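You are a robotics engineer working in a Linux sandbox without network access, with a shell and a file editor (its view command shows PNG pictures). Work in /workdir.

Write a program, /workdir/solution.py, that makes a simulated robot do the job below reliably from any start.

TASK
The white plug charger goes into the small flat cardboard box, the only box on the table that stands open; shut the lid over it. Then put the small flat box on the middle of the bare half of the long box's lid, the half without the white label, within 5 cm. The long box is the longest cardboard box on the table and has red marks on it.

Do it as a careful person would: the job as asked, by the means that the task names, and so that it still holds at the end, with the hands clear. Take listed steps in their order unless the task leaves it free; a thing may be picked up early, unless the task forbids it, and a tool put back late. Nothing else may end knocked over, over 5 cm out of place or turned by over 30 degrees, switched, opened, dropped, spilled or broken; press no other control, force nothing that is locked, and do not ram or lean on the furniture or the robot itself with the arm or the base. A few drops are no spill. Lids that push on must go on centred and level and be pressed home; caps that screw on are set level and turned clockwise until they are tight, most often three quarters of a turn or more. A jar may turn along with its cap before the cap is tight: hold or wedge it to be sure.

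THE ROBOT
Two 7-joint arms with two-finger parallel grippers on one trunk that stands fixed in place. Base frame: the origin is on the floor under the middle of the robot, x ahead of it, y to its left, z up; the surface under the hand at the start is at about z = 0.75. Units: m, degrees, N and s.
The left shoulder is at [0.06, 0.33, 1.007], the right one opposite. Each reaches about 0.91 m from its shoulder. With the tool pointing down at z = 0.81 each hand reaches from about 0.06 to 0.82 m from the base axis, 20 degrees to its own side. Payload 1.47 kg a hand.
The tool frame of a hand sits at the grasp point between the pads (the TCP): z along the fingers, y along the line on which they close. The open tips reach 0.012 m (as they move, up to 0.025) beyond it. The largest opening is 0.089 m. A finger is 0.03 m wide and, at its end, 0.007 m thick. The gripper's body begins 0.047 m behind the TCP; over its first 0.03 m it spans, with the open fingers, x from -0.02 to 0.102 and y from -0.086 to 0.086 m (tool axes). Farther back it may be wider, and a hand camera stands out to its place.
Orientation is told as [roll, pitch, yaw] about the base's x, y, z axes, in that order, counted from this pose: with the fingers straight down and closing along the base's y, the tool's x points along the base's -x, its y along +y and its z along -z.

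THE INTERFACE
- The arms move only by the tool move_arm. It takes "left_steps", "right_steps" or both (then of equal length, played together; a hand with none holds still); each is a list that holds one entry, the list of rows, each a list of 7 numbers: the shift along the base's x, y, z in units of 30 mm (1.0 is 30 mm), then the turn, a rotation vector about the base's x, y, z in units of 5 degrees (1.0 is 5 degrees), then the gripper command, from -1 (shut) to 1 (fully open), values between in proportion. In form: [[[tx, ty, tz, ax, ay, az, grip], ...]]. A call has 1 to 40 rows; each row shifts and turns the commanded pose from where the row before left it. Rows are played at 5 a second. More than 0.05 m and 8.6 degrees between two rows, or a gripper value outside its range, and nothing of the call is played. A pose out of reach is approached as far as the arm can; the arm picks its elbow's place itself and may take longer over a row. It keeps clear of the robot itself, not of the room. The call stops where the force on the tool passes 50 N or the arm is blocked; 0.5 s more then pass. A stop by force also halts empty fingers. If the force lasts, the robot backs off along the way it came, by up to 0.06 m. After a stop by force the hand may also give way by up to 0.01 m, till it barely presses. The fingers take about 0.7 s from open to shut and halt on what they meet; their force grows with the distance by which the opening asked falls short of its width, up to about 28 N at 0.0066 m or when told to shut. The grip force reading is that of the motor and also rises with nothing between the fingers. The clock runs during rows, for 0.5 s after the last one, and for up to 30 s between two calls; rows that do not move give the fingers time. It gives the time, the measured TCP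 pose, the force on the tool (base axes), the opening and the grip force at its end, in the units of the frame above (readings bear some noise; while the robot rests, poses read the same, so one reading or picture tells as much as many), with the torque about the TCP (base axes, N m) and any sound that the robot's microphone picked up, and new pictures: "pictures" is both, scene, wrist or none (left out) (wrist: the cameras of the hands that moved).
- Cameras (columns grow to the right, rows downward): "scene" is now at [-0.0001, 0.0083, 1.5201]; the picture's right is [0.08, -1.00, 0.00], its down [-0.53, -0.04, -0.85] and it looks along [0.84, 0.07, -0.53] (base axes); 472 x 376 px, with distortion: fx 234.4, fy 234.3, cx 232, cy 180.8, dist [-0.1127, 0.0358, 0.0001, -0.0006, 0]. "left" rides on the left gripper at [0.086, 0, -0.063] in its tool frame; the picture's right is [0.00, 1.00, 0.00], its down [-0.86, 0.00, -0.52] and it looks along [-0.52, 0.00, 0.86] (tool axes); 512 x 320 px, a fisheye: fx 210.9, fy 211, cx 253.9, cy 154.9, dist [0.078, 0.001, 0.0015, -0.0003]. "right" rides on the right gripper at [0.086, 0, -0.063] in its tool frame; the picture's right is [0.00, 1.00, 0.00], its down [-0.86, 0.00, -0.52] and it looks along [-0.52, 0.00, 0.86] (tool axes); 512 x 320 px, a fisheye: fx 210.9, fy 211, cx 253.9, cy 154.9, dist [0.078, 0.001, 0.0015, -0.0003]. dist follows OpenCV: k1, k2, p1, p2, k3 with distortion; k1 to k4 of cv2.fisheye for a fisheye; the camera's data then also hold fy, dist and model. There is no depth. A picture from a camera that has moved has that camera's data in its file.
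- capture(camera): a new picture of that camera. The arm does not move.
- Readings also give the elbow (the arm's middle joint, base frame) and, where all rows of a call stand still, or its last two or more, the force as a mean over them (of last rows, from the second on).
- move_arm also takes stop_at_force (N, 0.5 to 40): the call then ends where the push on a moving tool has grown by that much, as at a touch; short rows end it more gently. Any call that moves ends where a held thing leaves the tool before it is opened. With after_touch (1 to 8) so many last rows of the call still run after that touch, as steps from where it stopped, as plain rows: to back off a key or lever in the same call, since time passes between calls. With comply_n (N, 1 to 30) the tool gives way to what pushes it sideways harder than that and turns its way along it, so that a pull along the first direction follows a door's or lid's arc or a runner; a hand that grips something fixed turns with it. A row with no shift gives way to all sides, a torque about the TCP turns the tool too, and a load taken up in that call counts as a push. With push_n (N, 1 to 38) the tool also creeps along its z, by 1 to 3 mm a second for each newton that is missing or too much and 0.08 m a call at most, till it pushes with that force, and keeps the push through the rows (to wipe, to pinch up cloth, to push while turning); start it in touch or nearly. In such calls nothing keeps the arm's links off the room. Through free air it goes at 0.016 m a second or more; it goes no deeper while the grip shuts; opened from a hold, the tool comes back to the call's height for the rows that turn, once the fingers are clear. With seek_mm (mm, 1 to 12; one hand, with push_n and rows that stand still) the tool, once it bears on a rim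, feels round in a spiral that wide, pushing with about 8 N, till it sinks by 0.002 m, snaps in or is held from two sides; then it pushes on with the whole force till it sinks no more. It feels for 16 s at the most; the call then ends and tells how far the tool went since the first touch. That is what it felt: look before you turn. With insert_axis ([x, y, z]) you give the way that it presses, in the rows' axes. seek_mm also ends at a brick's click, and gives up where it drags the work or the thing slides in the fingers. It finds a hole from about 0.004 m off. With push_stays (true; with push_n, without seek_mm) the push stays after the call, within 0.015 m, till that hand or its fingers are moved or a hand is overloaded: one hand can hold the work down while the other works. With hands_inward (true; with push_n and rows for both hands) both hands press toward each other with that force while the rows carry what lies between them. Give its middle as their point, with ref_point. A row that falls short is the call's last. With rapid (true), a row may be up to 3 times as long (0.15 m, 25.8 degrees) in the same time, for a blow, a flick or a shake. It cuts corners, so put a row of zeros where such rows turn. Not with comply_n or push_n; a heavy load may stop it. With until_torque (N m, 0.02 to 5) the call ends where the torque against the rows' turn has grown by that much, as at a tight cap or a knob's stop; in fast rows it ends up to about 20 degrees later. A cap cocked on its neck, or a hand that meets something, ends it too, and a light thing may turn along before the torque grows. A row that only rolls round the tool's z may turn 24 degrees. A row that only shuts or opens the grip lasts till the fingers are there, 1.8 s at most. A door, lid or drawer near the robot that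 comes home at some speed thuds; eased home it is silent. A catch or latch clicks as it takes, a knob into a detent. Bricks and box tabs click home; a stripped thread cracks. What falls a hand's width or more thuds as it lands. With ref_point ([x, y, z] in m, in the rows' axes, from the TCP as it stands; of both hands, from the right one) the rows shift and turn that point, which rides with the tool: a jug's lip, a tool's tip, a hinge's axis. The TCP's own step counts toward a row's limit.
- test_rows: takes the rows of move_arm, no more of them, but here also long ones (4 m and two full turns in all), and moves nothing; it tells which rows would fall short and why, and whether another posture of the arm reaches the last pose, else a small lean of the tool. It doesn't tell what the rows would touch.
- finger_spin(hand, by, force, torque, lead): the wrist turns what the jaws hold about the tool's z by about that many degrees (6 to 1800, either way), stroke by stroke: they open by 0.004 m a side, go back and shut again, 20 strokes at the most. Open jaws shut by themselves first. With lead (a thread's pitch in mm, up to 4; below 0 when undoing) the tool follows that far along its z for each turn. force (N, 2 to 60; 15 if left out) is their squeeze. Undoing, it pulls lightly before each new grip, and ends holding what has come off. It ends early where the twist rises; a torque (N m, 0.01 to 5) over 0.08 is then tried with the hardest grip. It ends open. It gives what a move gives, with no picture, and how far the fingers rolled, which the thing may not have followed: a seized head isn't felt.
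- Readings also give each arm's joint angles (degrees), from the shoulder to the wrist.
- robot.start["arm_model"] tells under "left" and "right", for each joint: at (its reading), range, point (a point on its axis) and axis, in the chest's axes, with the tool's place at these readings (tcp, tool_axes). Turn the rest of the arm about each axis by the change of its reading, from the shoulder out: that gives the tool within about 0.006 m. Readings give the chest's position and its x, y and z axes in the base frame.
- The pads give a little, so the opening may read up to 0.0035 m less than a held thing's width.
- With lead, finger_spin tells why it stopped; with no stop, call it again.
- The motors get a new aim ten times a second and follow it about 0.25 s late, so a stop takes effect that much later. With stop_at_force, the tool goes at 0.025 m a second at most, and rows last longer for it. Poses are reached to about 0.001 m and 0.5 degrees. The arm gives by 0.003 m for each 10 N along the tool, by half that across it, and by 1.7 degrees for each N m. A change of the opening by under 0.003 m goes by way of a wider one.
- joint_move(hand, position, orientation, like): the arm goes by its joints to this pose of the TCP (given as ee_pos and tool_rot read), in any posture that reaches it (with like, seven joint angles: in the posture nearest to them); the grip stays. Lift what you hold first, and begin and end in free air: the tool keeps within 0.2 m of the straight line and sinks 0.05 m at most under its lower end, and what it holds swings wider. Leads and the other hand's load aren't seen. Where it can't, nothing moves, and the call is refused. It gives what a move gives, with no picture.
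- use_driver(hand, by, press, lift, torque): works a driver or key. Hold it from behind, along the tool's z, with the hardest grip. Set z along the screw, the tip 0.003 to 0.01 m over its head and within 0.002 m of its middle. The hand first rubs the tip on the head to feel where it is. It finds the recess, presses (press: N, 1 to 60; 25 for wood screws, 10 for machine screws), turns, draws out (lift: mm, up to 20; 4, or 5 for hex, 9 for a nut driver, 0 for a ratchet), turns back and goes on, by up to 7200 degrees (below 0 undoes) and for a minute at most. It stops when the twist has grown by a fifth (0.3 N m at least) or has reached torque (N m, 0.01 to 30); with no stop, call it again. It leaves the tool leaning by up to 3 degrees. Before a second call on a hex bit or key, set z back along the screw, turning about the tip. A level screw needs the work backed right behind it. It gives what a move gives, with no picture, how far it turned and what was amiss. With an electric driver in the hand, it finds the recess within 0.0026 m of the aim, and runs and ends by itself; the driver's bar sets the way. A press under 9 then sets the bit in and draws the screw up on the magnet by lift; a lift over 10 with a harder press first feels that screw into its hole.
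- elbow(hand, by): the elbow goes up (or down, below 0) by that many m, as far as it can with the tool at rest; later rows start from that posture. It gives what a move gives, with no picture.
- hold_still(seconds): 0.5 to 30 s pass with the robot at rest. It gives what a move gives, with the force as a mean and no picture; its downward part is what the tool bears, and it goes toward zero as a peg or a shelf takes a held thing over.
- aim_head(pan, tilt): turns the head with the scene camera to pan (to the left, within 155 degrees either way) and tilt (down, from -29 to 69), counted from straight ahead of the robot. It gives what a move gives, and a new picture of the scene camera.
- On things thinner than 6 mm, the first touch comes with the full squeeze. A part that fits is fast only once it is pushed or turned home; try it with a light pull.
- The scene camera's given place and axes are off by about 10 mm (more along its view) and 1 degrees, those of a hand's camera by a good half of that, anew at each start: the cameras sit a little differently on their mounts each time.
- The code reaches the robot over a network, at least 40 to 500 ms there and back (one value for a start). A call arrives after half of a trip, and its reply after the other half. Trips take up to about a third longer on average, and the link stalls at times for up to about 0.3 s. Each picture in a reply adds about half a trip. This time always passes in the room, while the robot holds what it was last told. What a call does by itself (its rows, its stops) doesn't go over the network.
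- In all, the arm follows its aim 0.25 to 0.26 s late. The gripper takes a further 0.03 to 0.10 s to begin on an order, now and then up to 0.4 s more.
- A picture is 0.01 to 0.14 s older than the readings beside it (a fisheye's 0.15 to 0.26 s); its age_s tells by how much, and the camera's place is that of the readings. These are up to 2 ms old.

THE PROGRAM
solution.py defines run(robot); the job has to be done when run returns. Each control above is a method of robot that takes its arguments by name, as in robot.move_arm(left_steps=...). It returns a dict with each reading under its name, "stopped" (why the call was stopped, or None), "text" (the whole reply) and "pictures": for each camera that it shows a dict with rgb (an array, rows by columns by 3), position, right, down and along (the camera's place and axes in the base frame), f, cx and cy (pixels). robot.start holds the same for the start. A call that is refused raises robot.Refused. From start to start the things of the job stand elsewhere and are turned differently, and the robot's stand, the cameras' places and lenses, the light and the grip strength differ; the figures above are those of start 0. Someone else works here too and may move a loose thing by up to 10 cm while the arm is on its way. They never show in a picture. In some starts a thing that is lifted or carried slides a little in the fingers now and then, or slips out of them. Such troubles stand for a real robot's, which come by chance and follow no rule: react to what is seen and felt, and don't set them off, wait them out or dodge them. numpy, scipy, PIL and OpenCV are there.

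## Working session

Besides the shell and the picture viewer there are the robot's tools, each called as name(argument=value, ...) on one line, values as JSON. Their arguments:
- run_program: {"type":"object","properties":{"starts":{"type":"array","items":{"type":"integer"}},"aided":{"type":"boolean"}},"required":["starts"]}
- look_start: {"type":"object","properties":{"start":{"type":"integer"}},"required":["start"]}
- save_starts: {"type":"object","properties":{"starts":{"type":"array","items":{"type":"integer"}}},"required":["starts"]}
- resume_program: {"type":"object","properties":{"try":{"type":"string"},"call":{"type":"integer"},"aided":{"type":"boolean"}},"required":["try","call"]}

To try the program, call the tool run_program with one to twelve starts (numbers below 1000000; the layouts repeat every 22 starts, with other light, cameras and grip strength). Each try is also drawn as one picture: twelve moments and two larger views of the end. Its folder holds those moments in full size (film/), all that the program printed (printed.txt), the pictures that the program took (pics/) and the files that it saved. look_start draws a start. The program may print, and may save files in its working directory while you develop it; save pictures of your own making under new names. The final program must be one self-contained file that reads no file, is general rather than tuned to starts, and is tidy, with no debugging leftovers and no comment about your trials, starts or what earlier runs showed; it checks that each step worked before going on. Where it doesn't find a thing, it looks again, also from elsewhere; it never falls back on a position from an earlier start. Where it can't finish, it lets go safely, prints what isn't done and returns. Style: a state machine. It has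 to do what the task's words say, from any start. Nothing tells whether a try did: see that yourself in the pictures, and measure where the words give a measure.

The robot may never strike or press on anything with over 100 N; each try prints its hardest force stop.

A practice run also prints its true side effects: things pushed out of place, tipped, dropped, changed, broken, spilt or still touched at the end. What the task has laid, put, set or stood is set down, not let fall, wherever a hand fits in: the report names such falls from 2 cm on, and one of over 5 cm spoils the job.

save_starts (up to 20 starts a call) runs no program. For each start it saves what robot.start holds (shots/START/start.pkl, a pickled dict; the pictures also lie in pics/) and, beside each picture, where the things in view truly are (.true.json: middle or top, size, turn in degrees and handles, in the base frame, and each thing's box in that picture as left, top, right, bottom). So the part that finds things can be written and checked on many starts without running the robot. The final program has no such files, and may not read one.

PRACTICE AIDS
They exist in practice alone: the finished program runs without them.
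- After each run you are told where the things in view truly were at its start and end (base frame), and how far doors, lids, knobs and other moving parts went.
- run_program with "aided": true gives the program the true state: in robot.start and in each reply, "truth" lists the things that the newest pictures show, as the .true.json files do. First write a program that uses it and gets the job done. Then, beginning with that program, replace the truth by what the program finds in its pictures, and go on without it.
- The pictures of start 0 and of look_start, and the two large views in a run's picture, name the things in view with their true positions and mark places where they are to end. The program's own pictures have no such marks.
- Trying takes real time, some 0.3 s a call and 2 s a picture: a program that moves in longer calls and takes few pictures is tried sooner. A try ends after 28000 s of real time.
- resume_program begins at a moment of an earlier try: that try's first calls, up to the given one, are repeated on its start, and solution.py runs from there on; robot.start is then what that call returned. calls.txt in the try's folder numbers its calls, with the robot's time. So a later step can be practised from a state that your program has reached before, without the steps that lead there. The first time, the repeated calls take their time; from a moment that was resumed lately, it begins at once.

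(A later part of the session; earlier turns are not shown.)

run_program(starts=[330,331,332,333,334,335,336,337,338,339,340], aided=false)

```text
start 330: the program ran to its end; ended at 336 s after 140 calls; force stops 0; side effects: none; picture: runs/036_start330/film.png
truly, at the start (base frame, m): plug charger middle [0.839, -0.347, 0.762], turned 135.0 degrees; small flat box top [0.729, -0.095, 0.753], turned 85.0 degrees; small flat box lid middle [0.687, -0.092, 0.828], turned to 95.0 degrees (shut 0.0, open 170.0); small flat box middle [0.729, -0.095, 0.767], turned 85.0 degrees; bare front half of the long box lid top [0.881, 0.163, 0.831], turned -95.0 degrees
truly, at the end (base frame, m): small flat box top [0.884, 0.161, 0.834], turned -5.0 degrees; small flat box lid middle [0.883, 0.158, 0.865], turned to 0.1 degrees (shut 0.0, open 170.0); small flat box middle [0.884, 0.161, 0.848], turned -5.0 degrees; bare front half of the long box lid top [0.882, 0.163, 0.831], turned -95.0 degrees; free end of the full spare tape roll middle [0.424, 0.539, 0.984], turned to 0.0 degrees (shut -10.0, open 178.0); full spare tape roll middle [0.41, 0.6, 0.984], turned -90.0 degrees; twelve volt two amp adapter box middle [0.2, 0.61, 0.984], turned -87.0 degrees
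truly, parts that move: small flat box lid turns from 0 (shut) to 170 (open) degrees: 95 at the start, -0 to 95 on the way, 0.1 at the end; free end of the full spare tape roll turns from -10 (shut) to 178 (open) degrees: 0 at the start, 0 to 0 on the way, 0 at the end; gashed adapter box lid turns from 0 (shut) to 170 (open) degrees: -0 at the start, -0 to -0 on the way, -0 at the end; flat adapter box lid turns from 0 (shut) to 170 (open) degrees: -0 at the start, -0 to -0 on the way, -0 at the end; long box lid turns from 0 (shut) to 170 (open) degrees: -0 at the start, -0 to -0 on the way, -0 at the end; free end of the packing tape roll turns from -10 (shut) to 178 (open) degrees: 0 at the start, 0 to 0 on the way, 0 at the end; small carton left end flap turns from 0 (shut) to 170 (open) degrees: 0 at the start, 0 to 0 on the way, 0 at the end; small carton back long flap turns from 0 (shut) to 170 (open) degrees: 0 at the start, 0 to 0 on the way, 0 at the end
MOVE_BOX: the small box has moved
The job is done.

start 331: the program ran to its end; ended at 193 s after 81 calls; force stops 0; side effects: none; picture: runs/036_start331/film.png
truly, at the start (base frame, m): plug charger middle [0.725, -0.1, 0.762], turned 180.0 degrees; small flat box top [0.544, 0.089, 0.753], turned 4.0 degrees; small flat box lid middle [0.541, 0.131, 0.828], turned to 95.0 degrees (shut 0.0, open 170.0); small flat box middle [0.544, 0.089, 0.767], turned 4.0 degrees; bare front half of the long box lid top [0.881, 0.163, 0.831], turned -95.0 degrees; free end of the full spare tape roll middle [0.424, 0.539, 0.984], turned to 0.0 degrees (shut -10.0, open 178.0); full spare tape roll middle [0.41, 0.6, 0.984], turned -90.0 degrees
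truly, at the end (base frame, m): small flat box top [0.886, 0.162, 0.834], turned -5.0 degrees; small flat box lid middle [0.886, 0.159, 0.865], turned to -0.0 degrees (shut 0.0, open 170.0); small flat box middle [0.886, 0.162, 0.848], turned -5.0 degrees; bare front half of the long box lid top [0.881, 0.163, 0.831], turned -95.0 degrees; free end of the full spare tape roll middle [0.424, 0.539, 0.984], turned to 0.0 degrees (shut -10.0, open 178.0); full spare tape roll middle [0.41, 0.6, 0.984], turned -90.0 degrees; twelve volt two amp adapter box lid middle [0.2, 0.614, 1.008], turned to -0.0 degrees (shut 0.0, open 170.0); twelve volt two amp adapter box middle [0.2, 0.61, 0.984], turned -87.0 degrees
truly, parts that move: small flat box lid turns from 0 (shut) to 170 (open) degrees: 95 at the start, -0 to 95 on the way, -0 at the end; free end of the full spare tape roll turns from -10 (shut) to 178 (open) degrees: 0 at the start, 0 to 0 on the way, 0 at the end; twelve volt two amp adapter box lid turns from 0 (shut) to 170 (open) degrees: -0 at the start, -0 to -0 on the way, -0 at the end; gashed adapter box lid turns from 0 (shut) to 170 (open) degrees: -0 at the start, -0 to -0 on the way, -0 at the end; free end of the packing tape roll turns from -10 (shut) to 178 (open) degrees: 0 at the start, 0 to 0 on the way, 0 at the end; flat adapter box lid turns from 0 (shut) to 170 (open) degrees: -0 at the start, -0 to -0 on the way, -0 at the end; long box lid turns from 0 (shut) to 170 (open) degrees: -0 at the start, -0 to -0 on the way, -0 at the end; small carton left end flap turns from 0 (shut) to 170 (open) degrees: 0 at the start, 0 to 0 on the way, 0 at the end
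The job is done.

start 332: the program ran to its end; ended at 202 s after 89 calls; force stops 0; side effects: none; picture: runs/036_start332/film.png
truly, at the start (base frame, m): plug charger middle [0.572, -0.284, 0.762], turned 113.0 degrees; small flat box top [0.655, -0.026, 0.753], turned 5.0 degrees; small flat box lid middle [0.651, 0.016, 0.828], turned to 95.0 degrees (shut 0.0, open 170.0); small flat box middle [0.655, -0.026, 0.767], turned 5.0 degrees; bare front half of the long box lid top [0.831, 0.163, 0.831], turned -95.0 degrees
truly, at the end (base frame, m): small flat box top [0.836, 0.158, 0.834], turned -5.0 degrees; small flat box lid middle [0.836, 0.155, 0.865], turned to -0.0 degrees (shut 0.0, open 170.0); small flat box middle [0.836, 0.158, 0.848], turned -5.0 degrees; bare front half of the long box lid top [0.832, 0.163, 0.831], turned -95.0 degrees; free end of the full spare tape roll middle [0.374, 0.539, 0.984], turned to 0.0 degrees (shut -10.0, open 178.0); full spare tape roll middle [0.36, 0.6, 0.984], turned -90.0 degrees; twelve volt two amp adapter box middle [0.15, 0.61, 0.984], turned -87.0 degrees
truly, parts that move: small flat box lid turns from 0 (shut) to 170 (open) degrees: 95 at the start, -0 to 95 on the way, -0 at the end; free end of the full spare tape roll turns from -10 (shut) to 178 (open) degrees: 0 at the start, 0 to 0 on the way, 0 at the end; gashed adapter box lid turns from 0 (shut) to 170 (open) degrees: -0 at the start, -0 to -0 on the way, -0 at the end; flat adapter box lid turns from 0 (shut) to 170 (open) degrees: -0 at the start, -0 to -0 on the way, -0 at the end; long box lid turns from 0 (shut) to 170 (open) degrees: -0 at the start, -0 to -0 on the way, -0 at the end; free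 end of the packing tape roll turns from -10 (shut) to 178 (open) degrees: 0 at the start, 0 to 0 on the way, 0 at the end; small carton left end flap turns from 0 (shut) to 170 (open) degrees: 0 at the start, 0 to 0 on the way, 0 at the end; small carton back long flap turns from 0 (shut) to 170 (open) degrees: 0 at the start, 0 to 0 on the way, 0 at the end
PACK: the charger has moved
The job is done.

start 333: the program ran to its end; ended at 217 s after 95 calls; force stops 0; side effects: none; picture: runs/036_start333/film.png
truly, at the start (base frame, m): plug charger middle [0.729, -0.067, 0.762], turned 79.0 degrees; small flat box lid middle [0.508, 0.132, 0.828], turned to 95.0 degrees (shut 0.0, open 170.0); small flat box middle [0.55, 0.13, 0.767], turned 87.0 degrees; bare front half of the long box lid top [0.881, 0.163, 0.831], turned -95.0 degrees; free end of the full spare tape roll middle [0.424, 0.539, 0.984], turned to 0.0 degrees (shut -10.0, open 178.0); full spare tape roll middle [0.41, 0.6, 0.984], turned -90.0 degrees; packing tape roll middle [0.75, -0.386, 0.774], turned -90.0 degrees; twelve volt two amp adapter box middle [0.2, 0.61, 0.984], turned -87.0 degrees; free end of the packing tape roll middle [0.731, -0.327, 0.774], turned to 0.0 degrees (shut -10.0, open 178.0)
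truly, at the end (base frame, m): small flat box top [0.888, 0.163, 0.834], turned -5.0 degrees; small flat box lid middle [0.888, 0.16, 0.865], turned to 0.0 degrees (shut 0.0, open 170.0); small flat box middle [0.888, 0.163, 0.848], turned -5.0 degrees; bare front half of the long box lid top [0.881, 0.163, 0.831], turned -95.0 degrees; free end of the full spare tape roll middle [0.424, 0.539, 0.984], turned to 0.0 degrees (shut -10.0, open 178.0); full spare tape roll middle [0.41, 0.6, 0.984], turned -90.0 degrees; twelve volt two amp adapter box lid middle [0.2, 0.614, 1.008], turned to -0.0 degrees (shut 0.0, open 170.0); twelve volt two amp adapter box middle [0.2, 0.61, 0.984], turned -87.0 degrees
truly, parts that move: small flat box lid turns from 0 (shut) to 170 (open) degrees: 95 at the start, -0 to 95 on the way, 0 at the end; free end of the full spare tape roll turns from -10 (shut) to 178 (open) degrees: 0 at the start, 0 to 0 on the way, 0 at the end; free end of the packing tape roll turns from -10 (shut) to 178 (open) degrees: 0 at the start, 0 to 0 on the way, 0 at the end; twelve volt two amp adapter box lid turns from 0 (shut) to 170 (open) degrees: -0 at the start, -0 to -0 on the way, -0 at the end; gashed adapter box lid turns from 0 (shut) to 170 (open) degrees: -0 at the start, -0 to -0 on the way, -0 at the end; flat adapter box lid turns from 0 (shut) to 170 (open) degrees: -0 at the start, -0 to -0 on the way, -0 at the end; long box lid turns from 0 (shut) to 170 (open) degrees: -0 at the start, -0 to -0 on the way, -0 at the end; small carton left end flap turns from 0 (shut) to 170 (open) degrees: 0 at the start, 0 to 0 on the way, 0 at the end
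The job is done.

start 334: the program ran to its end; ended at 244 s after 95 calls; force stops 0; side effects: none; picture: runs/036_start334/film.png
truly, at the start (base frame, m): plug charger middle [0.51, -0.353, 0.762], turned -155.0 degrees; small flat box lid middle [0.469, -0.074, 0.828], turned to 95.0 degrees (shut 0.0, open 170.0); small flat box middle [0.511, -0.07, 0.767], turned 96.0 degrees; bare front half of the long box lid top [0.881, 0.163, 0.831], turned -95.0 degrees; free end of the packing tape roll middle [0.574, -0.441, 0.774], turned to 0.0 degrees (shut -10.0, open 178.0); packing tape roll middle [0.593, -0.5, 0.774], turned -90.0 degrees
truly, at the end (base frame, m): small flat box top [0.887, 0.163, 0.834], turned -5.0 degrees; small flat box lid middle [0.887, 0.16, 0.865], turned to -0.0 degrees (shut 0.0, open 170.0); small flat box middle [0.887, 0.163, 0.848], turned -5.0 degrees; bare front half of the long box lid top [0.881, 0.163, 0.831], turned -95.0 degrees; free end of the full spare tape roll middle [0.424, 0.539, 0.984], turned to 0.0 degrees (shut -10.0, open 178.0); full spare tape roll middle [0.41, 0.6, 0.984], turned -90.0 degrees; free end of the packing tape roll middle [0.574, -0.441, 0.774], turned to 0.0 degrees (shut -10.0, open 178.0); packing tape roll middle [0.593, -0.5, 0.774], turned -90.0 degrees
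truly, parts that move: small flat box lid turns from 0 (shut) to 170 (open) degrees: 95 at the start, -0 to 95.1 on the way, -0 at the end; free end of the packing tape roll turns from -10 (shut) to 178 (open) degrees: 0 at the start, 0 to 0 on the way, 0 at the end; free end of the full spare tape roll turns from -10 (shut) to 178 (open) degrees: 0 at the start, 0 to 0 on the way, 0 at the end; flat adapter box lid turns from 0 (shut) to 170 (open) degrees: -0 at the start, -0 to -0 on the way, -0 at the end; gashed adapter box lid turns from 0 (shut) to 170 (open) degrees: -0 at the start, -0 to -0 on the way, -0 at the end; long box lid turns from 0 (shut) to 170 (open) degrees: -0 at the start, -0 to -0 on the way, -0 at the end; small carton back long flap turns from 0 (shut) to 170 (open) degrees: 0 at the start, 0 to 0 on the way, 0 at the end; small carton front long flap turns from 0 (shut) to 170 (open) degrees: -0 at the start, -0 to -0 on the way, -0 at the end
The job is done.

start 335: the program ran to its end; ended at 224 s after 98 calls; force stops 0; side effects: none; picture: runs/036_start335/film.png
truly, at the start (base frame, m): plug charger middle [0.708, -0.26, 0.762], turned 124.0 degrees; small flat box top [0.541, -0.142, 0.753], turned 178.0 degrees; small flat box lid middle [0.539, -0.185, 0.828], turned to 95.0 degrees (shut 0.0, open 170.0); small flat box middle [0.541, -0.142, 0.767], turned 178.0 degrees; bare front half of the long box lid top [0.881, 0.163, 0.831], turned -95.0 degrees; free end of the full spare tape roll middle [0.424, 0.539, 0.984], turned to 0.0 degrees (shut -10.0, open 178.0)
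truly, at the end (base frame, m): small flat box top [0.887, 0.161, 0.834], turned -5.0 degrees; small flat box lid middle [0.886, 0.157, 0.865], turned to 0.0 degrees (shut 0.0, open 170.0); small flat box middle [0.887, 0.161, 0.848], turned -5.0 degrees; bare front half of the long box lid top [0.881, 0.163, 0.831], turned -95.0 degrees; free end of the full spare tape roll middle [0.424, 0.539, 0.984], turned to 0.0 degrees (shut -10.0, open 178.0); full spare tape roll middle [0.41, 0.6, 0.984], turned -90.0 degrees
truly, parts that move: small flat box lid turns from 0 (shut) to 170 (open) degrees: 95 at the start, -0 to 95 on the way, 0 at the end; free end of the full spare tape roll turns from -10 (shut) to 178 (open) degrees: 0 at the start, 0 to 0 on the way, 0 at the end; twelve volt two amp adapter box lid turns from 0 (shut) to 170 (open) degrees: -0 at the start, -0 to -0 on the way, -0 at the end; free end of the packing tape roll turns from -10 (shut) to 178 (open) degrees: 0 at the start, 0 to 0 on the way, 0 at the end; gashed adapter box lid turns from 0 (shut) to 170 (open) degrees: -0 at the start, -0 to -0 on the way, -0 at the end; flat adapter box lid turns from 0 (shut) to 170 (open) degrees: -0 at the start, -0 to -0 on the way, -0 at the end; long box lid turns from 0 (shut) to 170 (open) degrees: -0 at the start, -0 to -0 on the way, -0 at the end; small carton back long flap turns from 0 (shut) to 170 (open) degrees: 0 at the start, 0 to 0 on the way, 0 at the end
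The job is done.

start 336: the program ran to its end; ended at 206 s after 93 calls; force stops 0; side effects: none; picture: runs/036_start336/film.png
truly, at the start (base frame, m): plug charger middle [0.761, -0.251, 0.762], turned 97.0 degrees; small flat box top [0.475, -0.111, 0.753], turned 2.0 degrees; small flat box lid middle [0.474, -0.069, 0.828], turned to 95.0 degrees (shut 0.0, open 170.0); small flat box middle [0.475, -0.111, 0.767], turned 2.0 degrees; bare front half of the long box lid top [0.831, 0.213, 0.831], turned -95.0 degrees; free end of the packing tape roll middle [0.745, -0.391, 0.774], turned to 0.0 degrees (shut -10.0, open 178.0); packing tape roll middle [0.764, -0.45, 0.774], turned -90.0 degrees
truly, at the end (base frame, m): small flat box top [0.835, 0.213, 0.834], turned -3.0 degrees; small flat box lid middle [0.835, 0.209, 0.865], turned to 0.1 degrees (shut 0.0, open 170.0); small flat box middle [0.835, 0.213, 0.848], turned -3.0 degrees; bare front half of the long box lid top [0.831, 0.213, 0.831], turned -95.0 degrees; free end of the full spare tape roll middle [0.374, 0.589, 0.984], turned to 0.0 degrees (shut -10.0, open 178.0); full spare tape roll middle [0.36, 0.65, 0.984], turned -90.0 degrees
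truly, parts that move: small flat box lid turns from 0 (shut) to 170 (open) degrees: 95 at the start, -0 to 95 on the way, 0.1 at the end; free end of the packing tape roll turns from -10 (shut) to 178 (open) degrees: 0 at the start, 0 to 0 on the way, 0 at the end; gashed adapter box lid turns from 0 (shut) to 170 (open) degrees: -0 at the start, -0 to -0 on the way, -0 at the end; flat adapter box lid turns from 0 (shut) to 170 (open) degrees: -0 at the start, -0 to -0 on the way, -0 at the end; free end of the full spare tape roll turns from -10 (shut) to 178 (open) degrees: 0 at the start, 0 to 0 on the way, 0 at the end; long box lid turns from 0 (shut) to 170 (open) degrees: -0 at the start, -0 to -0 on the way, -0 at the end; small carton back long flap turns from 0 (shut) to 170 (open) degrees: 0 at the start, 0 to 0 on the way, 0 at the end; small carton front long flap turns from 0 (shut) to 170 (open) degrees: -0 at the start, -0 to -0 on the way, -0 at the end
FETCH_CHARGER: the charger is no longer in sight
The job is done.

start 337: the program ran to its end; ended at 280 s after 117 calls; force stops 0; side effects: none; picture: runs/036_start337/film.png
truly, at the start (base frame, m): plug charger middle [0.602, -0.331, 0.762], turned 14.0 degrees; small flat box top [0.648, 0.096, 0.753], turned 179.0 degrees; small flat box lid middle [0.647, 0.053, 0.828], turned to 95.0 degrees (shut 0.0, open 170.0); small flat box middle [0.648, 0.096, 0.767], turned 179.0 degrees; bare front half of the long box lid top [0.831, 0.213, 0.831], turned -95.0 degrees
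truly, at the end (base frame, m): small flat box top [0.837, 0.212, 0.834], turned -5.0 degrees; small flat box lid middle [0.837, 0.209, 0.865], turned to 0.1 degrees (shut 0.0, open 170.0); small flat box middle [0.837, 0.212, 0.848], turned -5.0 degrees; bare front half of the long box lid top [0.831, 0.213, 0.831], turned -95.0 degrees; free end of the full spare tape roll middle [0.374, 0.589, 0.984], turned to 0.0 degrees (shut -10.0, open 178.0); full spare tape roll middle [0.36, 0.65, 0.984], turned -90.0 degrees
truly, parts that move: small flat box lid turns from 0 (shut) to 170 (open) degrees: 95 at the start, -0 to 95.3 on the way, 0.1 at the end; flat adapter box lid turns from 0 (shut) to 170 (open) degrees: -0 at the start, -0 to -0 on the way, -0 at the end; long box lid turns from 0 (shut) to 170 (open) degrees: -0 at the start, -0 to -0 on the way, -0 at the end; gashed adapter box lid turns from 0 (shut) to 170 (open) degrees: -0 at the start, -0 to -0 on the way, -0 at the end; small carton left end flap turns from 0 (shut) to 170 (open) degrees: 0 at the start, 0 to 0 on the way, 0 at the end; small carton back long flap turns from 0 (shut) to 170 (open) degrees: 0 at the start, 0 to 0 on the way, 0 at the end; free end of the packing tape roll turns from -10 (shut) to 178 (open) degrees: 0 at the start, 0 to 0 on the way, 0 at the end; small carton front long flap turns from 0 (shut) to 170 (open) degrees: -0 at the start, -0 to -0 on the way, -0 at the end
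PACK: the right hand shut to 0.000 m and holds the thing badly
The job is done.

start 338: the program ran to its end; ended at 205 s after 96 calls; force stops 0; side effects: none; picture: runs/036_start338/film.png
truly, at the start (base frame, m): plug charger middle [0.702, -0.464, 0.762], turned -29.0 degrees; small flat box top [0.537, -0.16, 0.753], turned -95.0 degrees; small flat box lid middle [0.579, -0.164, 0.828], turned to 95.0 degrees (shut 0.0, open 170.0); small flat box middle [0.537, -0.16, 0.767], turned -95.0 degrees; bare front half of the long box lid top [0.831, 0.163, 0.831], turned -95.0 degrees; free end of the packing tape roll middle [0.681, -0.56, 0.774], turned to 0.0 degrees (shut -10.0, open 178.0); packing tape roll middle [0.7, -0.619, 0.774], turned -90.0 degrees
truly, at the end (base frame, m): small flat box top [0.837, 0.162, 0.834], turned -5.0 degrees; small flat box lid middle [0.837, 0.159, 0.865], turned to 0.1 degrees (shut 0.0, open 170.0); small flat box middle [0.837, 0.162, 0.848], turned -5.0 degrees; bare front half of the long box lid top [0.83, 0.163, 0.831], turned -95.0 degrees; free end of the full spare tape roll middle [0.374, 0.54, 0.984], turned to 0.0 degrees (shut -10.0, open 178.0); full spare tape roll middle [0.36, 0.6, 0.984], turned -90.0 degrees; twelve volt two amp adapter box middle [0.15, 0.61, 0.984], turned -87.0 degrees
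truly, parts that move: small flat box lid turns from 0 (shut) to 170 (open) degrees: 95 at the start, -0 to 95.4 on the way, 0.1 at the end; free end of the packing tape roll turns from -10 (shut) to 178 (open) degrees: 0 at the start, 0 to 0 on the way, 0 at the end; free end of the full spare tape roll turns from -10 (shut) to 178 (open) degrees: 0 at the start, 0 to 0 on the way, 0 at the end; gashed adapter box lid turns from 0 (shut) to 170 (open) degrees: -0 at the start, -0 to -0 on the way, -0 at the end; flat adapter box lid turns from 0 (shut) to 170 (open) degrees: -0 at the start, -0 to -0 on the way, -0 at the end; long box lid turns from 0 (shut) to 170 (open) degrees: -0 at the start, -0 to -0 on the way, -0 at the end; small carton back long flap turns from 0 (shut) to 170 (open) degrees: 0 at the start, 0 to 0 on the way, 0 at the end; small carton front long flap turns from 0 (shut) to 170 (open) degrees: -0 at the start, -0 to -0 on the way, -0 at the end
The job is done.

start 339: the program ran to its end; ended at 190 s after 73 calls; force stops 0; side effects: none; picture: runs/036_start339/film.png
truly, at the start (base frame, m): plug charger middle [0.547, -0.366, 0.762], turned 51.0 degrees; small flat box top [0.51, -0.07, 0.753], turned 0.0 degrees; small flat box lid middle [0.51, -0.028, 0.828], turned to 95.0 degrees (shut 0.0, open 170.0); small flat box middle [0.51, -0.07, 0.767], turned 0.0 degrees; bare front half of the long box lid top [0.881, 0.163, 0.831], turned -95.0 degrees; free end of the packing tape roll middle [0.611, -0.441, 0.774], turned to 0.0 degrees (shut -10.0, open 178.0); packing tape roll middle [0.63, -0.5, 0.774], turned -90.0 degrees
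truly, at the end (base frame, m): small flat box top [0.886, 0.161, 0.834], turned -5.0 degrees; small flat box lid middle [0.885, 0.158, 0.865], turned to 0.1 degrees (shut 0.0, open 170.0); small flat box middle [0.886, 0.161, 0.848], turned -5.0 degrees; bare front half of the long box lid top [0.881, 0.163, 0.831], turned -95.0 degrees; free end of the full spare tape roll middle [0.424, 0.539, 0.984], turned to 0.0 degrees (shut -10.0, open 178.0); full spare tape roll middle [0.41, 0.6, 0.984], turned -90.0 degrees; free end of the packing tape roll middle [0.611, -0.441, 0.774], turned to 0.0 degrees (shut -10.0, open 178.0); packing tape roll middle [0.63, -0.5, 0.774], turned -90.0 degrees
truly, parts that move: small flat box lid turns from 0 (shut) to 170 (open) degrees: 95 at the start, -0 to 95 on the way, 0.1 at the end; free end of the packing tape roll turns from -10 (shut) to 178 (open) degrees: 0 at the start, 0 to 0 on the way, 0 at the end; free end of the full spare tape roll turns from -10 (shut) to 178 (open) degrees: 0 at the start, 0 to 0 on the way, 0 at the end; gashed adapter box lid turns from 0 (shut) to 170 (open) degrees: -0 at the start, -0 to -0 on the way, -0 at the end; flat adapter box lid turns from 0 (shut) to 170 (open) degrees: -0 at the start, -0 to -0 on the way, -0 at the end; long box lid turns from 0 (shut) to 170 (open) degrees: -0 at the start, -0 to -0 on the way, -0 at the end; small carton back long flap turns from 0 (shut) to 170 (open) degrees: 0 at the start, 0 to 0 on the way, 0 at the end; small carton front long flap turns from 0 (shut) to 170 (open) degrees: -0 at the start, -0 to -0 on the way, -0 at the end
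The job is done.

start 340: the program ran to its end; ended at 225 s after 95 calls; force stops 0; side effects: none; picture: runs/036_start340/film.png
truly, at the start (base frame, m): plug charger middle [0.804, -0.285, 0.762], turned 57.0 degrees; small flat box top [0.523, -0.204, 0.753], turned -90.0 degrees; small flat box lid middle [0.566, -0.204, 0.828], turned to 95.0 degrees (shut 0.0, open 170.0); small flat box middle [0.523, -0.204, 0.767], turned -90.0 degrees; bare front half of the long box lid top [0.881, 0.163, 0.831], turned -95.0 degrees; free end of the packing tape roll middle [0.731, -0.555, 0.774], turned to 0.0 degrees (shut -10.0, open 178.0); packing tape roll middle [0.75, -0.614, 0.774], turned -90.0 degrees
truly, at the end (base frame, m): small flat box top [0.889, 0.161, 0.834], turned -5.0 degrees; small flat box lid middle [0.888, 0.157, 0.865], turned to 0.0 degrees (shut 0.0, open 170.0); small flat box middle [0.889, 0.161, 0.848], turned -5.0 degrees; bare front half of the long box lid top [0.881, 0.163, 0.831], turned -95.0 degrees; free end of the full spare tape roll middle [0.424, 0.54, 0.984], turned to 0.0 degrees (shut -10.0, open 178.0); full spare tape roll middle [0.41, 0.6, 0.984], turned -90.0 degrees; twelve volt two amp adapter box lid middle [0.2, 0.614, 1.008], turned to -0.0 degrees (shut 0.0, open 170.0); twelve volt two amp adapter box middle [0.2, 0.61, 0.984], turned -87.0 degrees
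truly, parts that move: small flat box lid turns from 0 (shut) to 170 (open) degrees: 95 at the start, -0 to 95.5 on the way, 0 at the end; free end of the packing tape roll turns from -10 (shut) to 178 (open) degrees: 0 at the start, 0 to 0 on the way, 0 at the end; free end of the full spare tape roll turns from -10 (shut) to 178 (open) degrees: 0 at the start, 0 to 0 on the way, 0 at the end; twelve volt two amp adapter box lid turns from 0 (shut) to 170 (open) degrees: -0 at the start, -0 to -0 on the way, -0 at the end; gashed adapter box lid turns from 0 (shut) to 170 (open) degrees: -0 at the start, -0 to -0 on the way, -0 at the end; flat adapter box lid turns from 0 (shut) to 170 (open) degrees: -0 at the start, -0 to -0 on the way, -0 at the end; long box lid turns from 0 (shut) to 170 (open) degrees: -0 at the start, -0 to -0 on the way, -0 at the end; small carton back long flap turns from 0 (shut) to 170 (open) degrees: 0 at the start, 0 to 0 on the way, 0 at the end
The job is done.
```

run_program(starts=[341,342,343,344,345,346,347,348,349,350,351], aided=false)

```text
start 341: the program ran to its end; ended at 201 s after 95 calls; force stops 0; side effects: none; picture: runs/037_start341/film.png
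truly, at the start (base frame, m): plug charger middle [0.769, -0.332, 0.762], turned -142.0 degrees; small flat box top [0.568, 0.07, 0.753], turned 90.0 degrees; small flat box lid middle [0.525, 0.07, 0.828], turned to 95.0 degrees (shut 0.0, open 170.0); small flat box middle [0.568, 0.07, 0.767], turned 90.0 degrees; bare front half of the long box lid top [0.831, 0.213, 0.831], turned -95.0 degrees; packing tape roll middle [0.7, -0.541, 0.774], turned -90.0 degrees; free end of the full spare tape roll middle [0.374, 0.589, 0.984], turned to 0.0 degrees (shut -10.0, open 178.0); free end of the packing tape roll middle [0.681, -0.482, 0.774], turned to 0.0 degrees (shut -10.0, open 178.0)
truly, at the end (base frame, m): small flat box top [0.837, 0.212, 0.834], turned -5.0 degrees; small flat box lid middle [0.837, 0.208, 0.865], turned to 0.0 degrees (shut 0.0, open 170.0); small flat box middle [0.837, 0.212, 0.848], turned -5.0 degrees; bare front half of the long box lid top [0.831, 0.213, 0.831], turned -95.0 degrees; free end of the full spare tape roll middle [0.374, 0.589, 0.984], turned to 0.0 degrees (shut -10.0, open 178.0); full spare tape roll middle [0.36, 0.65, 0.984], turned -90.0 degrees
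truly, parts that move: small flat box lid turns from 0 (shut) to 170 (open) degrees: 95 at the start, -0 to 95.3 on the way, 0 at the end; free end of the full spare tape roll turns from -10 (shut) to 178 (open) degrees: 0 at the start, 0 to 0 on the way, 0 at the end; free end of the packing tape roll turns from -10 (shut) to 178 (open) degrees: 0 at the start, 0 to 0 on the way, 0 at the end; flat adapter box lid turns from 0 (shut) to 170 (open) degrees: -0 at the start, -0 to -0 on the way, -0 at the end; gashed adapter box lid turns from 0 (shut) to 170 (open) degrees: -0 at the start, -0 to -0 on the way, -0 at the end; long box lid turns from 0 (shut) to 170 (open) degrees: -0 at the start, -0 to -0 on the way, -0 at the end; small carton left end flap turns from 0 (shut) to 170 (open) degrees: 0 at the start, 0 to 0 on the way, 0 at the end; small carton back long flap turns from 0 (shut) to 170 (open) degrees: 0 at the start, 0 to 0 on the way, 0 at the end
The job is done.

start 342: the program ran to its end; ended at 248 s after 100 calls; force stops 0; side effects: none; picture: runs/037_start342/film.png
truly, at the start (base frame, m): plug charger middle [0.641, -0.105, 0.762], turned 67.0 degrees; small flat box lid middle [0.547, -0.261, 0.828], turned to 95.0 degrees (shut 0.0, open 170.0); small flat box middle [0.59, -0.26, 0.767], turned 92.0 degrees; bare front half of the long box lid top [0.881, 0.163, 0.831], turned -95.0 degrees; free end of the packing tape roll middle [0.625, -0.441, 0.774], turned to 0.0 degrees (shut -10.0, open 178.0); packing tape roll middle [0.644, -0.5, 0.774], turned -90.0 degrees
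truly, at the end (base frame, m): small flat box top [0.894, 0.159, 0.834], turned -4.0 degrees; small flat box lid middle [0.894, 0.155, 0.865], turned to -0.0 degrees (shut 0.0, open 170.0); small flat box middle [0.894, 0.159, 0.848], turned -4.0 degrees; bare front half of the long box lid top [0.881, 0.163, 0.831], turned -95.0 degrees; free end of the full spare tape roll middle [0.424, 0.539, 0.984], turned to 0.0 degrees (shut -10.0, open 178.0); full spare tape roll middle [0.41, 0.6, 0.984], turned -90.0 degrees; twelve volt two amp adapter box middle [0.2, 0.61, 0.984], turned -87.0 degrees; free end of the packing tape roll middle [0.625, -0.441, 0.774], turned to 0.0 degrees (shut -10.0, open 178.0); packing tape roll middle [0.644, -0.5, 0.774], turned -90.0 degrees
truly, parts that move: small flat box lid turns from 0 (shut) to 170 (open) degrees: 95 at the start, -0 to 95.5 on the way, -0 at the end; free end of the packing tape roll turns from -10 (shut) to 178 (open) degrees: 0 at the start, 0 to 0 on the way, 0 at the end; free end of the full spare tape roll turns from -10 (shut) to 178 (open) degrees: 0 at the start, 0 to 0 on the way, 0 at the end; gashed adapter box lid turns from 0 (shut) to 170 (open) degrees: -0 at the start, -0 to -0 on the way, -0 at the end; flat adapter box lid turns from 0 (shut) to 170 (open) degrees: -0 at the start, -0 to -0 on the way, -0 at the end; long box lid turns from 0 (shut) to 170 (open) degrees: -0 at the start, -0 to -0 on the way, -0 at the end; small carton back long flap turns from 0 (shut) to 170 (open) degrees: 0 at the start, 0 to 0 on the way, 0 at the end; small carton front long flap turns from 0 (shut) to 170 (open) degrees: -0 at the start, -0 to -0 on the way, -0 at the end
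SHUT: the small box has moved
The job is done.

start 343: the program ran to its end; ended at 251 s after 114 calls; force stops 0; side effects: none; picture: runs/037_start343/film.png
truly, at the start (base frame, m): plug charger middle [0.751, -0.203, 0.762], turned 170.0 degrees; small flat box top [0.596, -0.096, 0.753], turned -96.0 degrees; small flat box lid middle [0.638, -0.101, 0.828], turned to 95.0 degrees (shut 0.0, open 170.0); small flat box middle [0.596, -0.096, 0.767], turned -96.0 degrees; bare front half of the long box lid top [0.881, 0.163, 0.831], turned -95.0 degrees
truly, at the end (base frame, m): small flat box top [0.887, 0.162, 0.834], turned -5.0 degrees; small flat box lid middle [0.887, 0.159, 0.865], turned to 0.0 degrees (shut 0.0, open 170.0); small flat box middle [0.887, 0.162, 0.848], turned -5.0 degrees; bare front half of the long box lid top [0.881, 0.163, 0.831], turned -95.0 degrees; free end of the full spare tape roll middle [0.424, 0.539, 0.984], turned to 0.0 degrees (shut -10.0, open 178.0); full spare tape roll middle [0.41, 0.6, 0.984], turned -90.0 degrees; twelve volt two amp adapter box lid middle [0.2, 0.614, 1.008], turned to -0.0 degrees (shut 0.0, open 170.0); twelve volt two amp adapter box middle [0.2, 0.61, 0.984], turned -87.0 degrees
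truly, parts that move: small flat box lid turns from 0 (shut) to 170 (open) degrees: 95 at the start, -0 to 95.1 on the way, 0 at the end; free end of the full spare tape roll turns from -10 (shut) to 178 (open) degrees: 0 at the start, 0 to 0 on the way, 0 at the end; twelve volt two amp adapter box lid turns from 0 (shut) to 170 (open) degrees: -0 at the start, -0 to -0 on the way, -0 at the end; gashed adapter box lid turns from 0 (shut) to 170 (open) degrees: -0 at the start, -0 to -0 on the way, -0 at the end; flat adapter box lid turns from 0 (shut) to 170 (open) degrees: -0 at the start, -0 to -0 on the way, -0 at the end; free end of the packing tape roll turns from -10 (shut) to 178 (open) degrees: 0 at the start, 0 to 0 on the way, 0 at the end; long box lid turns from 0 (shut) to 170 (open) degrees: -0 at the start, -0 to -0 on the way, -0 at the end; small carton back long flap turns from 0 (shut) to 170 (open) degrees: 0 at the start, 0 to 0 on the way, 0 at the end
PACK: the charger has moved
The job is done.

start 344: the program ran to its end; ended at 212 s after 96 calls; force stops 0; side effects: none; picture: runs/037_start344/film.png
truly, at the start (base frame, m): plug charger middle [0.558, -0.025, 0.762], turned -92.0 degrees; small flat box top [0.571, 0.19, 0.753], turned -5.0 degrees; small flat box lid middle [0.575, 0.232, 0.828], turned to 95.0 degrees (shut 0.0, open 170.0); small flat box middle [0.571, 0.19, 0.767], turned -5.0 degrees; bare front half of the long box lid top [0.881, 0.163, 0.831], turned -95.0 degrees; free end of the full spare tape roll middle [0.424, 0.539, 0.984], turned to 0.0 degrees (shut -10.0, open 178.0); full spare tape roll middle [0.41, 0.6, 0.984], turned -90.0 degrees; twelve volt two amp adapter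 box lid middle [0.2, 0.614, 1.008], turned to -0.0 degrees (shut 0.0, open 170.0); twelve volt two amp adapter box middle [0.2, 0.61, 0.984], turned -87.0 degrees
truly, at the end (base frame, m): small flat box top [0.893, 0.16, 0.834], turned -4.0 degrees; small flat box lid middle [0.893, 0.157, 0.865], turned to -0.0 degrees (shut 0.0, open 170.0); small flat box middle [0.893, 0.16, 0.848], turned -4.0 degrees; bare front half of the long box lid top [0.881, 0.163, 0.831], turned -95.0 degrees; free end of the full spare tape roll middle [0.424, 0.539, 0.984], turned to 0.0 degrees (shut -10.0, open 178.0); full spare tape roll middle [0.41, 0.6, 0.984], turned -90.0 degrees
truly, parts that move: small flat box lid turns from 0 (shut) to 170 (open) degrees: 95 at the start, -0 to 95 on the way, -0 at the end; free end of the full spare tape roll turns from -10 (shut) to 178 (open) degrees: 0 at the start, 0 to 0 on the way, 0 at the end; twelve volt two amp adapter box lid turns from 0 (shut) to 170 (open) degrees: -0 at the start, -0 to -0 on the way, -0 at the end; long box lid turns from 0 (shut) to 170 (open) degrees: -0 at the start, -0 to -0 on the way, -0 at the end; flat adapter box lid turns from 0 (shut) to 170 (open) degrees: -0 at the start, -0 to -0 on the way, -0 at the end; free end of the packing tape roll turns from -10 (shut) to 178 (open) degrees: 0 at the start, 0 to 0 on the way, 0 at the end; gashed adapter box lid turns from 0 (shut) to 170 (open) degrees: -0 at the start, -0 to -0 on the way, -0 at the end; small carton back long flap turns from 0 (shut) to 170 (open) degrees: 0 at the start, 0 to 0 on the way, 0 at the end
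STACK: what the left hand held has slipped out
The job is done.

start 345: the program ran to its end; ended at 160 s after 71 calls; force stops 0; side effects: none; picture: runs/037_start345/film.png
truly, at the start (base frame, m): plug charger middle [0.681, -0.378, 0.762], turned 77.0 degrees; small flat box top [0.737, -0.148, 0.753], turned 1.0 degrees; small flat box lid middle [0.736, -0.106, 0.828], turned to 95.0 degrees (shut 0.0, open 170.0); small flat box middle [0.737, -0.148, 0.767], turned 1.0 degrees; bare front half of the long box lid top [0.931, 0.163, 0.831], turned -95.0 degrees
truly, at the end (base frame, m): small flat box top [0.91, 0.16, 0.834], turned -4.0 degrees; small flat box lid middle [0.91, 0.157, 0.865], turned to -0.0 degrees (shut 0.0, open 170.0); small flat box middle [0.91, 0.16, 0.848], turned -4.0 degrees; bare front half of the long box lid top [0.931, 0.163, 0.831], turned -95.0 degrees; free end of the full spare tape roll middle [0.474, 0.539, 0.984], turned to 0.0 degrees (shut -10.0, open 178.0); full spare tape roll middle [0.46, 0.6, 0.984], turned -90.0 degrees; twelve volt two amp adapter box lid middle [0.25, 0.614, 1.008], turned to -0.0 degrees (shut 0.0, open 170.0); twelve volt two amp adapter box middle [0.25, 0.61, 0.984], turned -87.0 degrees
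truly, parts that move: small flat box lid turns from 0 (shut) to 170 (open) degrees: 95 at the start, -0 to 95 on the way, -0 at the end; free end of the full spare tape roll turns from -10 (shut) to 178 (open) degrees: 0 at the start, 0 to 0 on the way, 0 at the end; twelve volt two amp adapter box lid turns from 0 (shut) to 170 (open) degrees: -0 at the start, -0 to -0 on the way, -0 at the end; gashed adapter box lid turns from 0 (shut) to 170 (open) degrees: -0 at the start, -0 to -0 on the way, -0 at the end; flat adapter box lid turns from 0 (shut) to 170 (open) degrees: -0 at the start, -0 to -0 on the way, -0 at the end; free end of the packing tape roll turns from -10 (shut) to 178 (open) degrees: 0 at the start, 0 to 0 on the way, 0 at the end; long box lid turns from 0 (shut) to 170 (open) degrees: -0 at the start, -0 to -0 on the way, -0 at the end; small carton back long flap turns from 0 (shut) to 170 (open) degrees: 0 at the start, 0 to 0 on the way, 0 at the end
The job is done.

start 346: the program ran to its end; ended at 237 s after 90 calls; force stops 0; side effects: none; picture: runs/037_start346/film.png
truly, at the start (base frame, m): plug charger middle [0.534, -0.26, 0.762], turned -102.0 degrees; small flat box top [0.64, 0.126, 0.753], turned -94.0 degrees; small flat box lid middle [0.682, 0.123, 0.828], turned to 95.0 degrees (shut 0.0, open 170.0); small flat box middle [0.64, 0.126, 0.767], turned -94.0 degrees; bare front half of the long box lid top [0.881, 0.163, 0.831], turned -95.0 degrees; free end of the full spare tape roll middle [0.424, 0.539, 0.984], turned to 0.0 degrees (shut -10.0, open 178.0); free end of the packing tape roll middle [0.731, -0.361, 0.774], turned to 0.0 degrees (shut -10.0, open 178.0)
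truly, at the end (base frame, m): small flat box top [0.887, 0.161, 0.834], turned -5.0 degrees; small flat box lid middle [0.886, 0.157, 0.865], turned to 0.1 degrees (shut 0.0, open 170.0); small flat box middle [0.887, 0.161, 0.848], turned -5.0 degrees; bare front half of the long box lid top [0.881, 0.163, 0.831], turned -95.0 degrees; free end of the full spare tape roll middle [0.424, 0.539, 0.984], turned to 0.0 degrees (shut -10.0, open 178.0); full spare tape roll middle [0.41, 0.6, 0.984], turned -90.0 degrees; twelve volt two amp adapter box lid middle [0.2, 0.614, 1.008], turned to -0.0 degrees (shut 0.0, open 170.0); twelve volt two amp adapter box middle [0.2, 0.61, 0.984], turned -87.0 degrees
truly, parts that move: small flat box lid turns from 0 (shut) to 170 (open) degrees: 95 at the start, -0 to 95 on the way, 0.1 at the end; free end of the full spare tape roll turns from -10 (shut) to 178 (open) degrees: 0 at the start, 0 to 0 on the way, 0 at the end; free end of the packing tape roll turns from -10 (shut) to 178 (open) degrees: 0 at the start, 0 to 0 on the way, 0 at the end; twelve volt two amp adapter box lid turns from 0 (shut) to 170 (open) degrees: -0 at the start, -0 to -0 on the way, -0 at the end; long box lid turns from 0 (shut) to 170 (open) degrees: -0 at the start, -0 to -0 on the way, -0 at the end; flat adapter box lid turns from 0 (shut) to 170 (open) degrees: -0 at the start, -0 to -0 on the way, -0 at the end; gashed adapter box lid turns from 0 (shut) to 170 (open) degrees: -0 at the start, -0 to -0 on the way, -0 at the end; small carton left end flap turns from 0 (shut) to 170 (open) degrees: 0 at the start, 0 to 0 on the way, 0 at the end
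PACK: the charger has moved
The job is done.

start 347: the program ran to its end; ended at 204 s after 82 calls; force stops 0; side effects: none; picture: runs/037_start347/film.png
truly, at the start (base frame, m): plug charger middle [0.475, -0.374, 0.762], turned 83.0 degrees; small flat box top [0.561, 0.086, 0.753], turned -3.0 degrees; small flat box lid middle [0.563, 0.128, 0.828], turned to 95.0 degrees (shut 0.0, open 170.0); small flat box middle [0.561, 0.086, 0.767], turned -3.0 degrees; bare front half of the long box lid top [0.831, 0.213, 0.831], turned -95.0 degrees; free end of the packing tape roll middle [0.554, -0.391, 0.774], turned to 0.0 degrees (shut -10.0, open 178.0); free end of the full spare tape roll middle [0.374, 0.589, 0.984], turned to 0.0 degrees (shut -10.0, open 178.0); packing tape roll middle [0.573, -0.45, 0.774], turned -90.0 degrees
truly, at the end (base frame, m): small flat box top [0.836, 0.212, 0.834], turned -5.0 degrees; small flat box lid middle [0.836, 0.208, 0.865], turned to 0.0 degrees (shut 0.0, open 170.0); small flat box middle [0.836, 0.212, 0.848], turned -5.0 degrees; bare front half of the long box lid top [0.831, 0.213, 0.831], turned -95.0 degrees; free end of the full spare tape roll middle [0.374, 0.589, 0.984], turned to 0.0 degrees (shut -10.0, open 178.0); free end of the packing tape roll middle [0.554, -0.391, 0.774], turned to 0.0 degrees (shut -10.0, open 178.0); packing tape roll middle [0.573, -0.45, 0.774], turned -90.0 degrees; full spare tape roll middle [0.36, 0.65, 0.984], turned -90.0 degrees
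truly, parts that move: small flat box lid turns from 0 (shut) to 170 (open) degrees: 95 at the start, -0 to 95 on the way, 0 at the end; free end of the packing tape roll turns from -10 (shut) to 178 (open) degrees: 0 at the start, 0 to 0 on the way, 0 at the end; free end of the full spare tape roll turns from -10 (shut) to 178 (open) degrees: 0 at the start, 0 to 0 on the way, 0 at the end; flat adapter box lid turns from 0 (shut) to 170 (open) degrees: -0 at the start, -0 to -0 on the way, -0 at the end; gashed adapter box lid turns from 0 (shut) to 170 (open) degrees: -0 at the start, -0 to -0 on the way, -0 at the end; long box lid turns from 0 (shut) to 170 (open) degrees: -0 at the start, -0 to -0 on the way, -0 at the end; small carton back long flap turns from 0 (shut) to 170 (open) degrees: 0 at the start, 0 to 0 on the way, 0 at the end; small carton left end flap turns from 0 (shut) to 170 (open) degrees: 0 at the start, 0 to 0 on the way, 0 at the end
The job is done.

start 348: the program ran to its end; ended at 342 s after 149 calls; force stops 0; side effects: none; picture: runs/037_start348/film.png
truly, at the start (base frame, m): plug charger middle [0.709, -0.054, 0.762], turned -21.0 degrees; small flat box top [0.606, 0.057, 0.753], turned -90.0 degrees; small flat box lid middle [0.649, 0.057, 0.828], turned to 95.0 degrees (shut 0.0, open 170.0); small flat box middle [0.606, 0.057, 0.767], turned -90.0 degrees; bare front half of the long box lid top [0.831, 0.213, 0.831], turned -95.0 degrees; free end of the full spare tape roll middle [0.374, 0.589, 0.984], turned to 0.0 degrees (shut -10.0, open 178.0)
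truly, at the end (base frame, m): small flat box top [0.834, 0.213, 0.834], turned -4.0 degrees; small flat box lid middle [0.833, 0.209, 0.865], turned to 0.1 degrees (shut 0.0, open 170.0); small flat box middle [0.834, 0.213, 0.848], turned -4.0 degrees; bare front half of the long box lid top [0.831, 0.213, 0.831], turned -95.0 degrees; free end of the full spare tape roll middle [0.374, 0.589, 0.984], turned to 0.0 degrees (shut -10.0, open 178.0); full spare tape roll middle [0.36, 0.65, 0.984], turned -90.0 degrees
truly, parts that move: small flat box lid turns from 0 (shut) to 170 (open) degrees: 95 at the start, -0 to 95 on the way, 0.1 at the end; free end of the full spare tape roll turns from -10 (shut) to 178 (open) degrees: 0 at the start, 0 to 0 on the way, 0 at the end; flat adapter box lid turns from 0 (shut) to 170 (open) degrees: -0 at the start, -0 to -0 on the way, -0 at the end; gashed adapter box lid turns from 0 (shut) to 170 (open) degrees: -0 at the start, -0 to -0 on the way, -0 at the end; free end of the packing tape roll turns from -10 (shut) to 178 (open) degrees: 0 at the start, 0 to 0 on the way, 0 at the end; long box lid turns from 0 (shut) to 170 (open) degrees: -0 at the start, -0 to -0 on the way, -0 at the end; small carton back long flap turns from 0 (shut) to 170 (open) degrees: 0 at the start, 0 to 0 on the way, 0 at the end; small carton front long flap turns from 0 (shut) to 170 (open) degrees: -0 at the start, -0 to -0 on the way, -0 at the end
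PACK: the charger has moved
The job is done.

start 349: the program ran to its end; ended at 215 s after 88 calls; force stops 0; side effects: none; picture: runs/037_start349/film.png
truly, at the start (base frame, m): plug charger middle [0.474, -0.428, 0.762], turned 135.0 degrees; small flat box top [0.506, 0.059, 0.753], turned 6.0 degrees; small flat box lid middle [0.502, 0.101, 0.828], turned to 95.0 degrees (shut 0.0, open 170.0); small flat box middle [0.506, 0.059, 0.767], turned 6.0 degrees; bare front half of the long box lid top [0.831, 0.163, 0.831], turned -95.0 degrees; free end of the packing tape roll middle [0.632, -0.441, 0.774], turned to 0.0 degrees (shut -10.0, open 178.0); packing tape roll middle [0.651, -0.5, 0.774], turned -90.0 degrees; free end of the full spare tape roll middle [0.374, 0.54, 0.984], turned to 0.0 degrees (shut -10.0, open 178.0); gashed adapter box lid middle [0.886, -0.101, 0.798], turned to -0.0 degrees (shut 0.0, open 170.0); gashed adapter box middle [0.886, -0.105, 0.774], turned -92.0 degrees; full spare tape roll middle [0.36, 0.6, 0.984], turned -90.0 degrees
truly, at the end (base frame, m): small flat box top [0.837, 0.161, 0.834], turned -5.0 degrees; small flat box lid middle [0.836, 0.158, 0.865], turned to 0.1 degrees (shut 0.0, open 170.0); small flat box middle [0.837, 0.161, 0.848], turned -5.0 degrees; bare front half of the long box lid top [0.831, 0.163, 0.831], turned -95.0 degrees; free end of the full spare tape roll middle [0.374, 0.54, 0.984], turned to 0.0 degrees (shut -10.0, open 178.0); full spare tape roll middle [0.36, 0.6, 0.984], turned -90.0 degrees; twelve volt two amp adapter box lid middle [0.15, 0.614, 1.008], turned to -0.0 degrees (shut 0.0, open 170.0); free end of the packing tape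 roll middle [0.632, -0.441, 0.774], turned to 0.0 degrees (shut -10.0, open 178.0); twelve volt two amp adapter box middle [0.15, 0.61, 0.984], turned -87.0 degrees; packing tape roll middle [0.651, -0.5, 0.774], turned -90.0 degrees
truly, parts that move: small flat box lid turns from 0 (shut) to 170 (open) degrees: 95 at the start, -0 to 95 on the way, 0.1 at the end; free end of the packing tape roll turns from -10 (shut) to 178 (open) degrees: 0 at the start, 0 to 0 on the way, 0 at the end; free end of the full spare tape roll turns from -10 (shut) to 178 (open) degrees: 0 at the start, 0 to 0 on the way, 0 at the end; gashed adapter box lid turns from 0 (shut) to 170 (open) degrees: -0 at the start, -0 to -0 on the way, -0 at the end; twelve volt two amp adapter box lid turns from 0 (shut) to 170 (open) degrees: -0 at the start, -0 to -0 on the way, -0 at the end; flat adapter box lid turns from 0 (shut) to 170 (open) degrees: -0 at the start, -0 to -0 on the way, -0 at the end; long box lid turns from 0 (shut) to 170 (open) degrees: -0 at the start, -0 to -0 on the way, -0 at the end; small carton left end flap turns from 0 (shut) to 170 (open) degrees: 0 at the start, 0 to 0 on the way, 0 at the end
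PACK: the charger has moved
The job is done.

start 350: the program ran to its end; ended at 175 s after 74 calls; force stops 0; side effects: none; picture: runs/037_start350/film.png
truly, at the start (base frame, m): plug charger middle [0.636, -0.187, 0.762], turned -174.0 degrees; small flat box top [0.502, 0.075, 0.753], turned -3.0 degrees; small flat box lid middle [0.504, 0.117, 0.828], turned to 95.0 degrees (shut 0.0, open 170.0); small flat box middle [0.502, 0.075, 0.767], turned -3.0 degrees; bare front half of the long box lid top [0.831, 0.163, 0.831], turned -95.0 degrees; free end of the full spare tape roll middle [0.374, 0.539, 0.984], turned to 0.0 degrees (shut -10.0, open 178.0)
truly, at the end (base frame, m): small flat box top [0.836, 0.162, 0.834], turned -5.0 degrees; small flat box lid middle [0.835, 0.159, 0.865], turned to -0.0 degrees (shut 0.0, open 170.0); small flat box middle [0.836, 0.162, 0.848], turned -5.0 degrees; bare front half of the long box lid top [0.831, 0.163, 0.831], turned -95.0 degrees; free end of the full spare tape roll middle [0.374, 0.539, 0.984], turned to 0.0 degrees (shut -10.0, open 178.0); full spare tape roll middle [0.36, 0.6, 0.984], turned -90.0 degrees; twelve volt two amp adapter box lid middle [0.15, 0.614, 1.008], turned to -0.0 degrees (shut 0.0, open 170.0); twelve volt two amp adapter box middle [0.15, 0.61, 0.984], turned -87.0 degrees
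truly, parts that move: small flat box lid turns from 0 (shut) to 170 (open) degrees: 95 at the start, -0 to 95 on the way, -0 at the end; free end of the full spare tape roll turns from -10 (shut) to 178 (open) degrees: 0 at the start, 0 to 0 on the way, 0 at the end; twelve volt two amp adapter box lid turns from 0 (shut) to 170 (open) degrees: -0 at the start, -0 to -0 on the way, -0 at the end; free end of the packing tape roll turns from -10 (shut) to 178 (open) degrees: 0 at the start, 0 to 0 on the way, 0 at the end; gashed adapter box lid turns from 0 (shut) to 170 (open) degrees: -0 at the start, -0 to -0 on the way, -0 at the end; flat adapter box lid turns from 0 (shut) to 170 (open) degrees: -0 at the start, -0 to -0 on the way, -0 at the end; long box lid turns from 0 (shut) to 170 (open) degrees: -0 at the start, -0 to -0 on the way, -0 at the end; small carton left end flap turns from 0 (shut) to 170 (open) degrees: 0 at the start, 0 to 0 on the way, 0 at the end
The job is done.

start 351: the program ran to its end; ended at 225 s after 95 calls; force stops 0; side effects: none; picture: runs/037_start351/film.png
truly, at the start (base frame, m): plug charger middle [0.647, -0.417, 0.762], turned 37.0 degrees; small flat box top [0.461, -0.192, 0.753], turned -92.0 degrees; small flat box lid middle [0.503, -0.194, 0.828], turned to 95.0 degrees (shut 0.0, open 170.0); small flat box middle [0.461, -0.192, 0.767], turned -92.0 degrees; bare front half of the long box lid top [0.831, 0.213, 0.831], turned -95.0 degrees
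truly, at the end (base frame, m): small flat box top [0.836, 0.21, 0.834], turned -5.0 degrees; small flat box lid middle [0.836, 0.207, 0.865], turned to 0.1 degrees (shut 0.0, open 170.0); small flat box middle [0.836, 0.21, 0.848], turned -5.0 degrees; bare front half of the long box lid top [0.831, 0.213, 0.831], turned -95.0 degrees; free end of the full spare tape roll middle [0.374, 0.589, 0.984], turned to 0.0 degrees (shut -10.0, open 178.0); full spare tape roll middle [0.36, 0.65, 0.984], turned -90.0 degrees
truly, parts that move: small flat box lid turns from 0 (shut) to 170 (open) degrees: 95 at the start, -0 to 95 on the way, 0.1 at the end; free end of the full spare tape roll turns from -10 (shut) to 178 (open) degrees: 0 at the start, 0 to 0 on the way, 0 at the end; free end of the packing tape roll turns from -10 (shut) to 178 (open) degrees: 0 at the start, 0 to 0 on the way, 0 at the end; gashed adapter box lid turns from 0 (shut) to 170 (open) degrees: -0 at the start, -0 to -0 on the way, -0 at the end; flat adapter box lid turns from 0 (shut) to 170 (open) degrees: -0 at the start, -0 to -0 on the way, -0 at the end; long box lid turns from 0 (shut) to 170 (open) degrees: -0 at the start, -0 to -0 on the way, -0 at the end; small carton back long flap turns from 0 (shut) to 170 (open) degrees: 0 at the start, 0 to 0 on the way, 0 at the end; small carton front long flap turns from 0 (shut) to 170 (open) degrees: -0 at the start, -0 to -0 on the way, -0 at the end
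The job is done.
```

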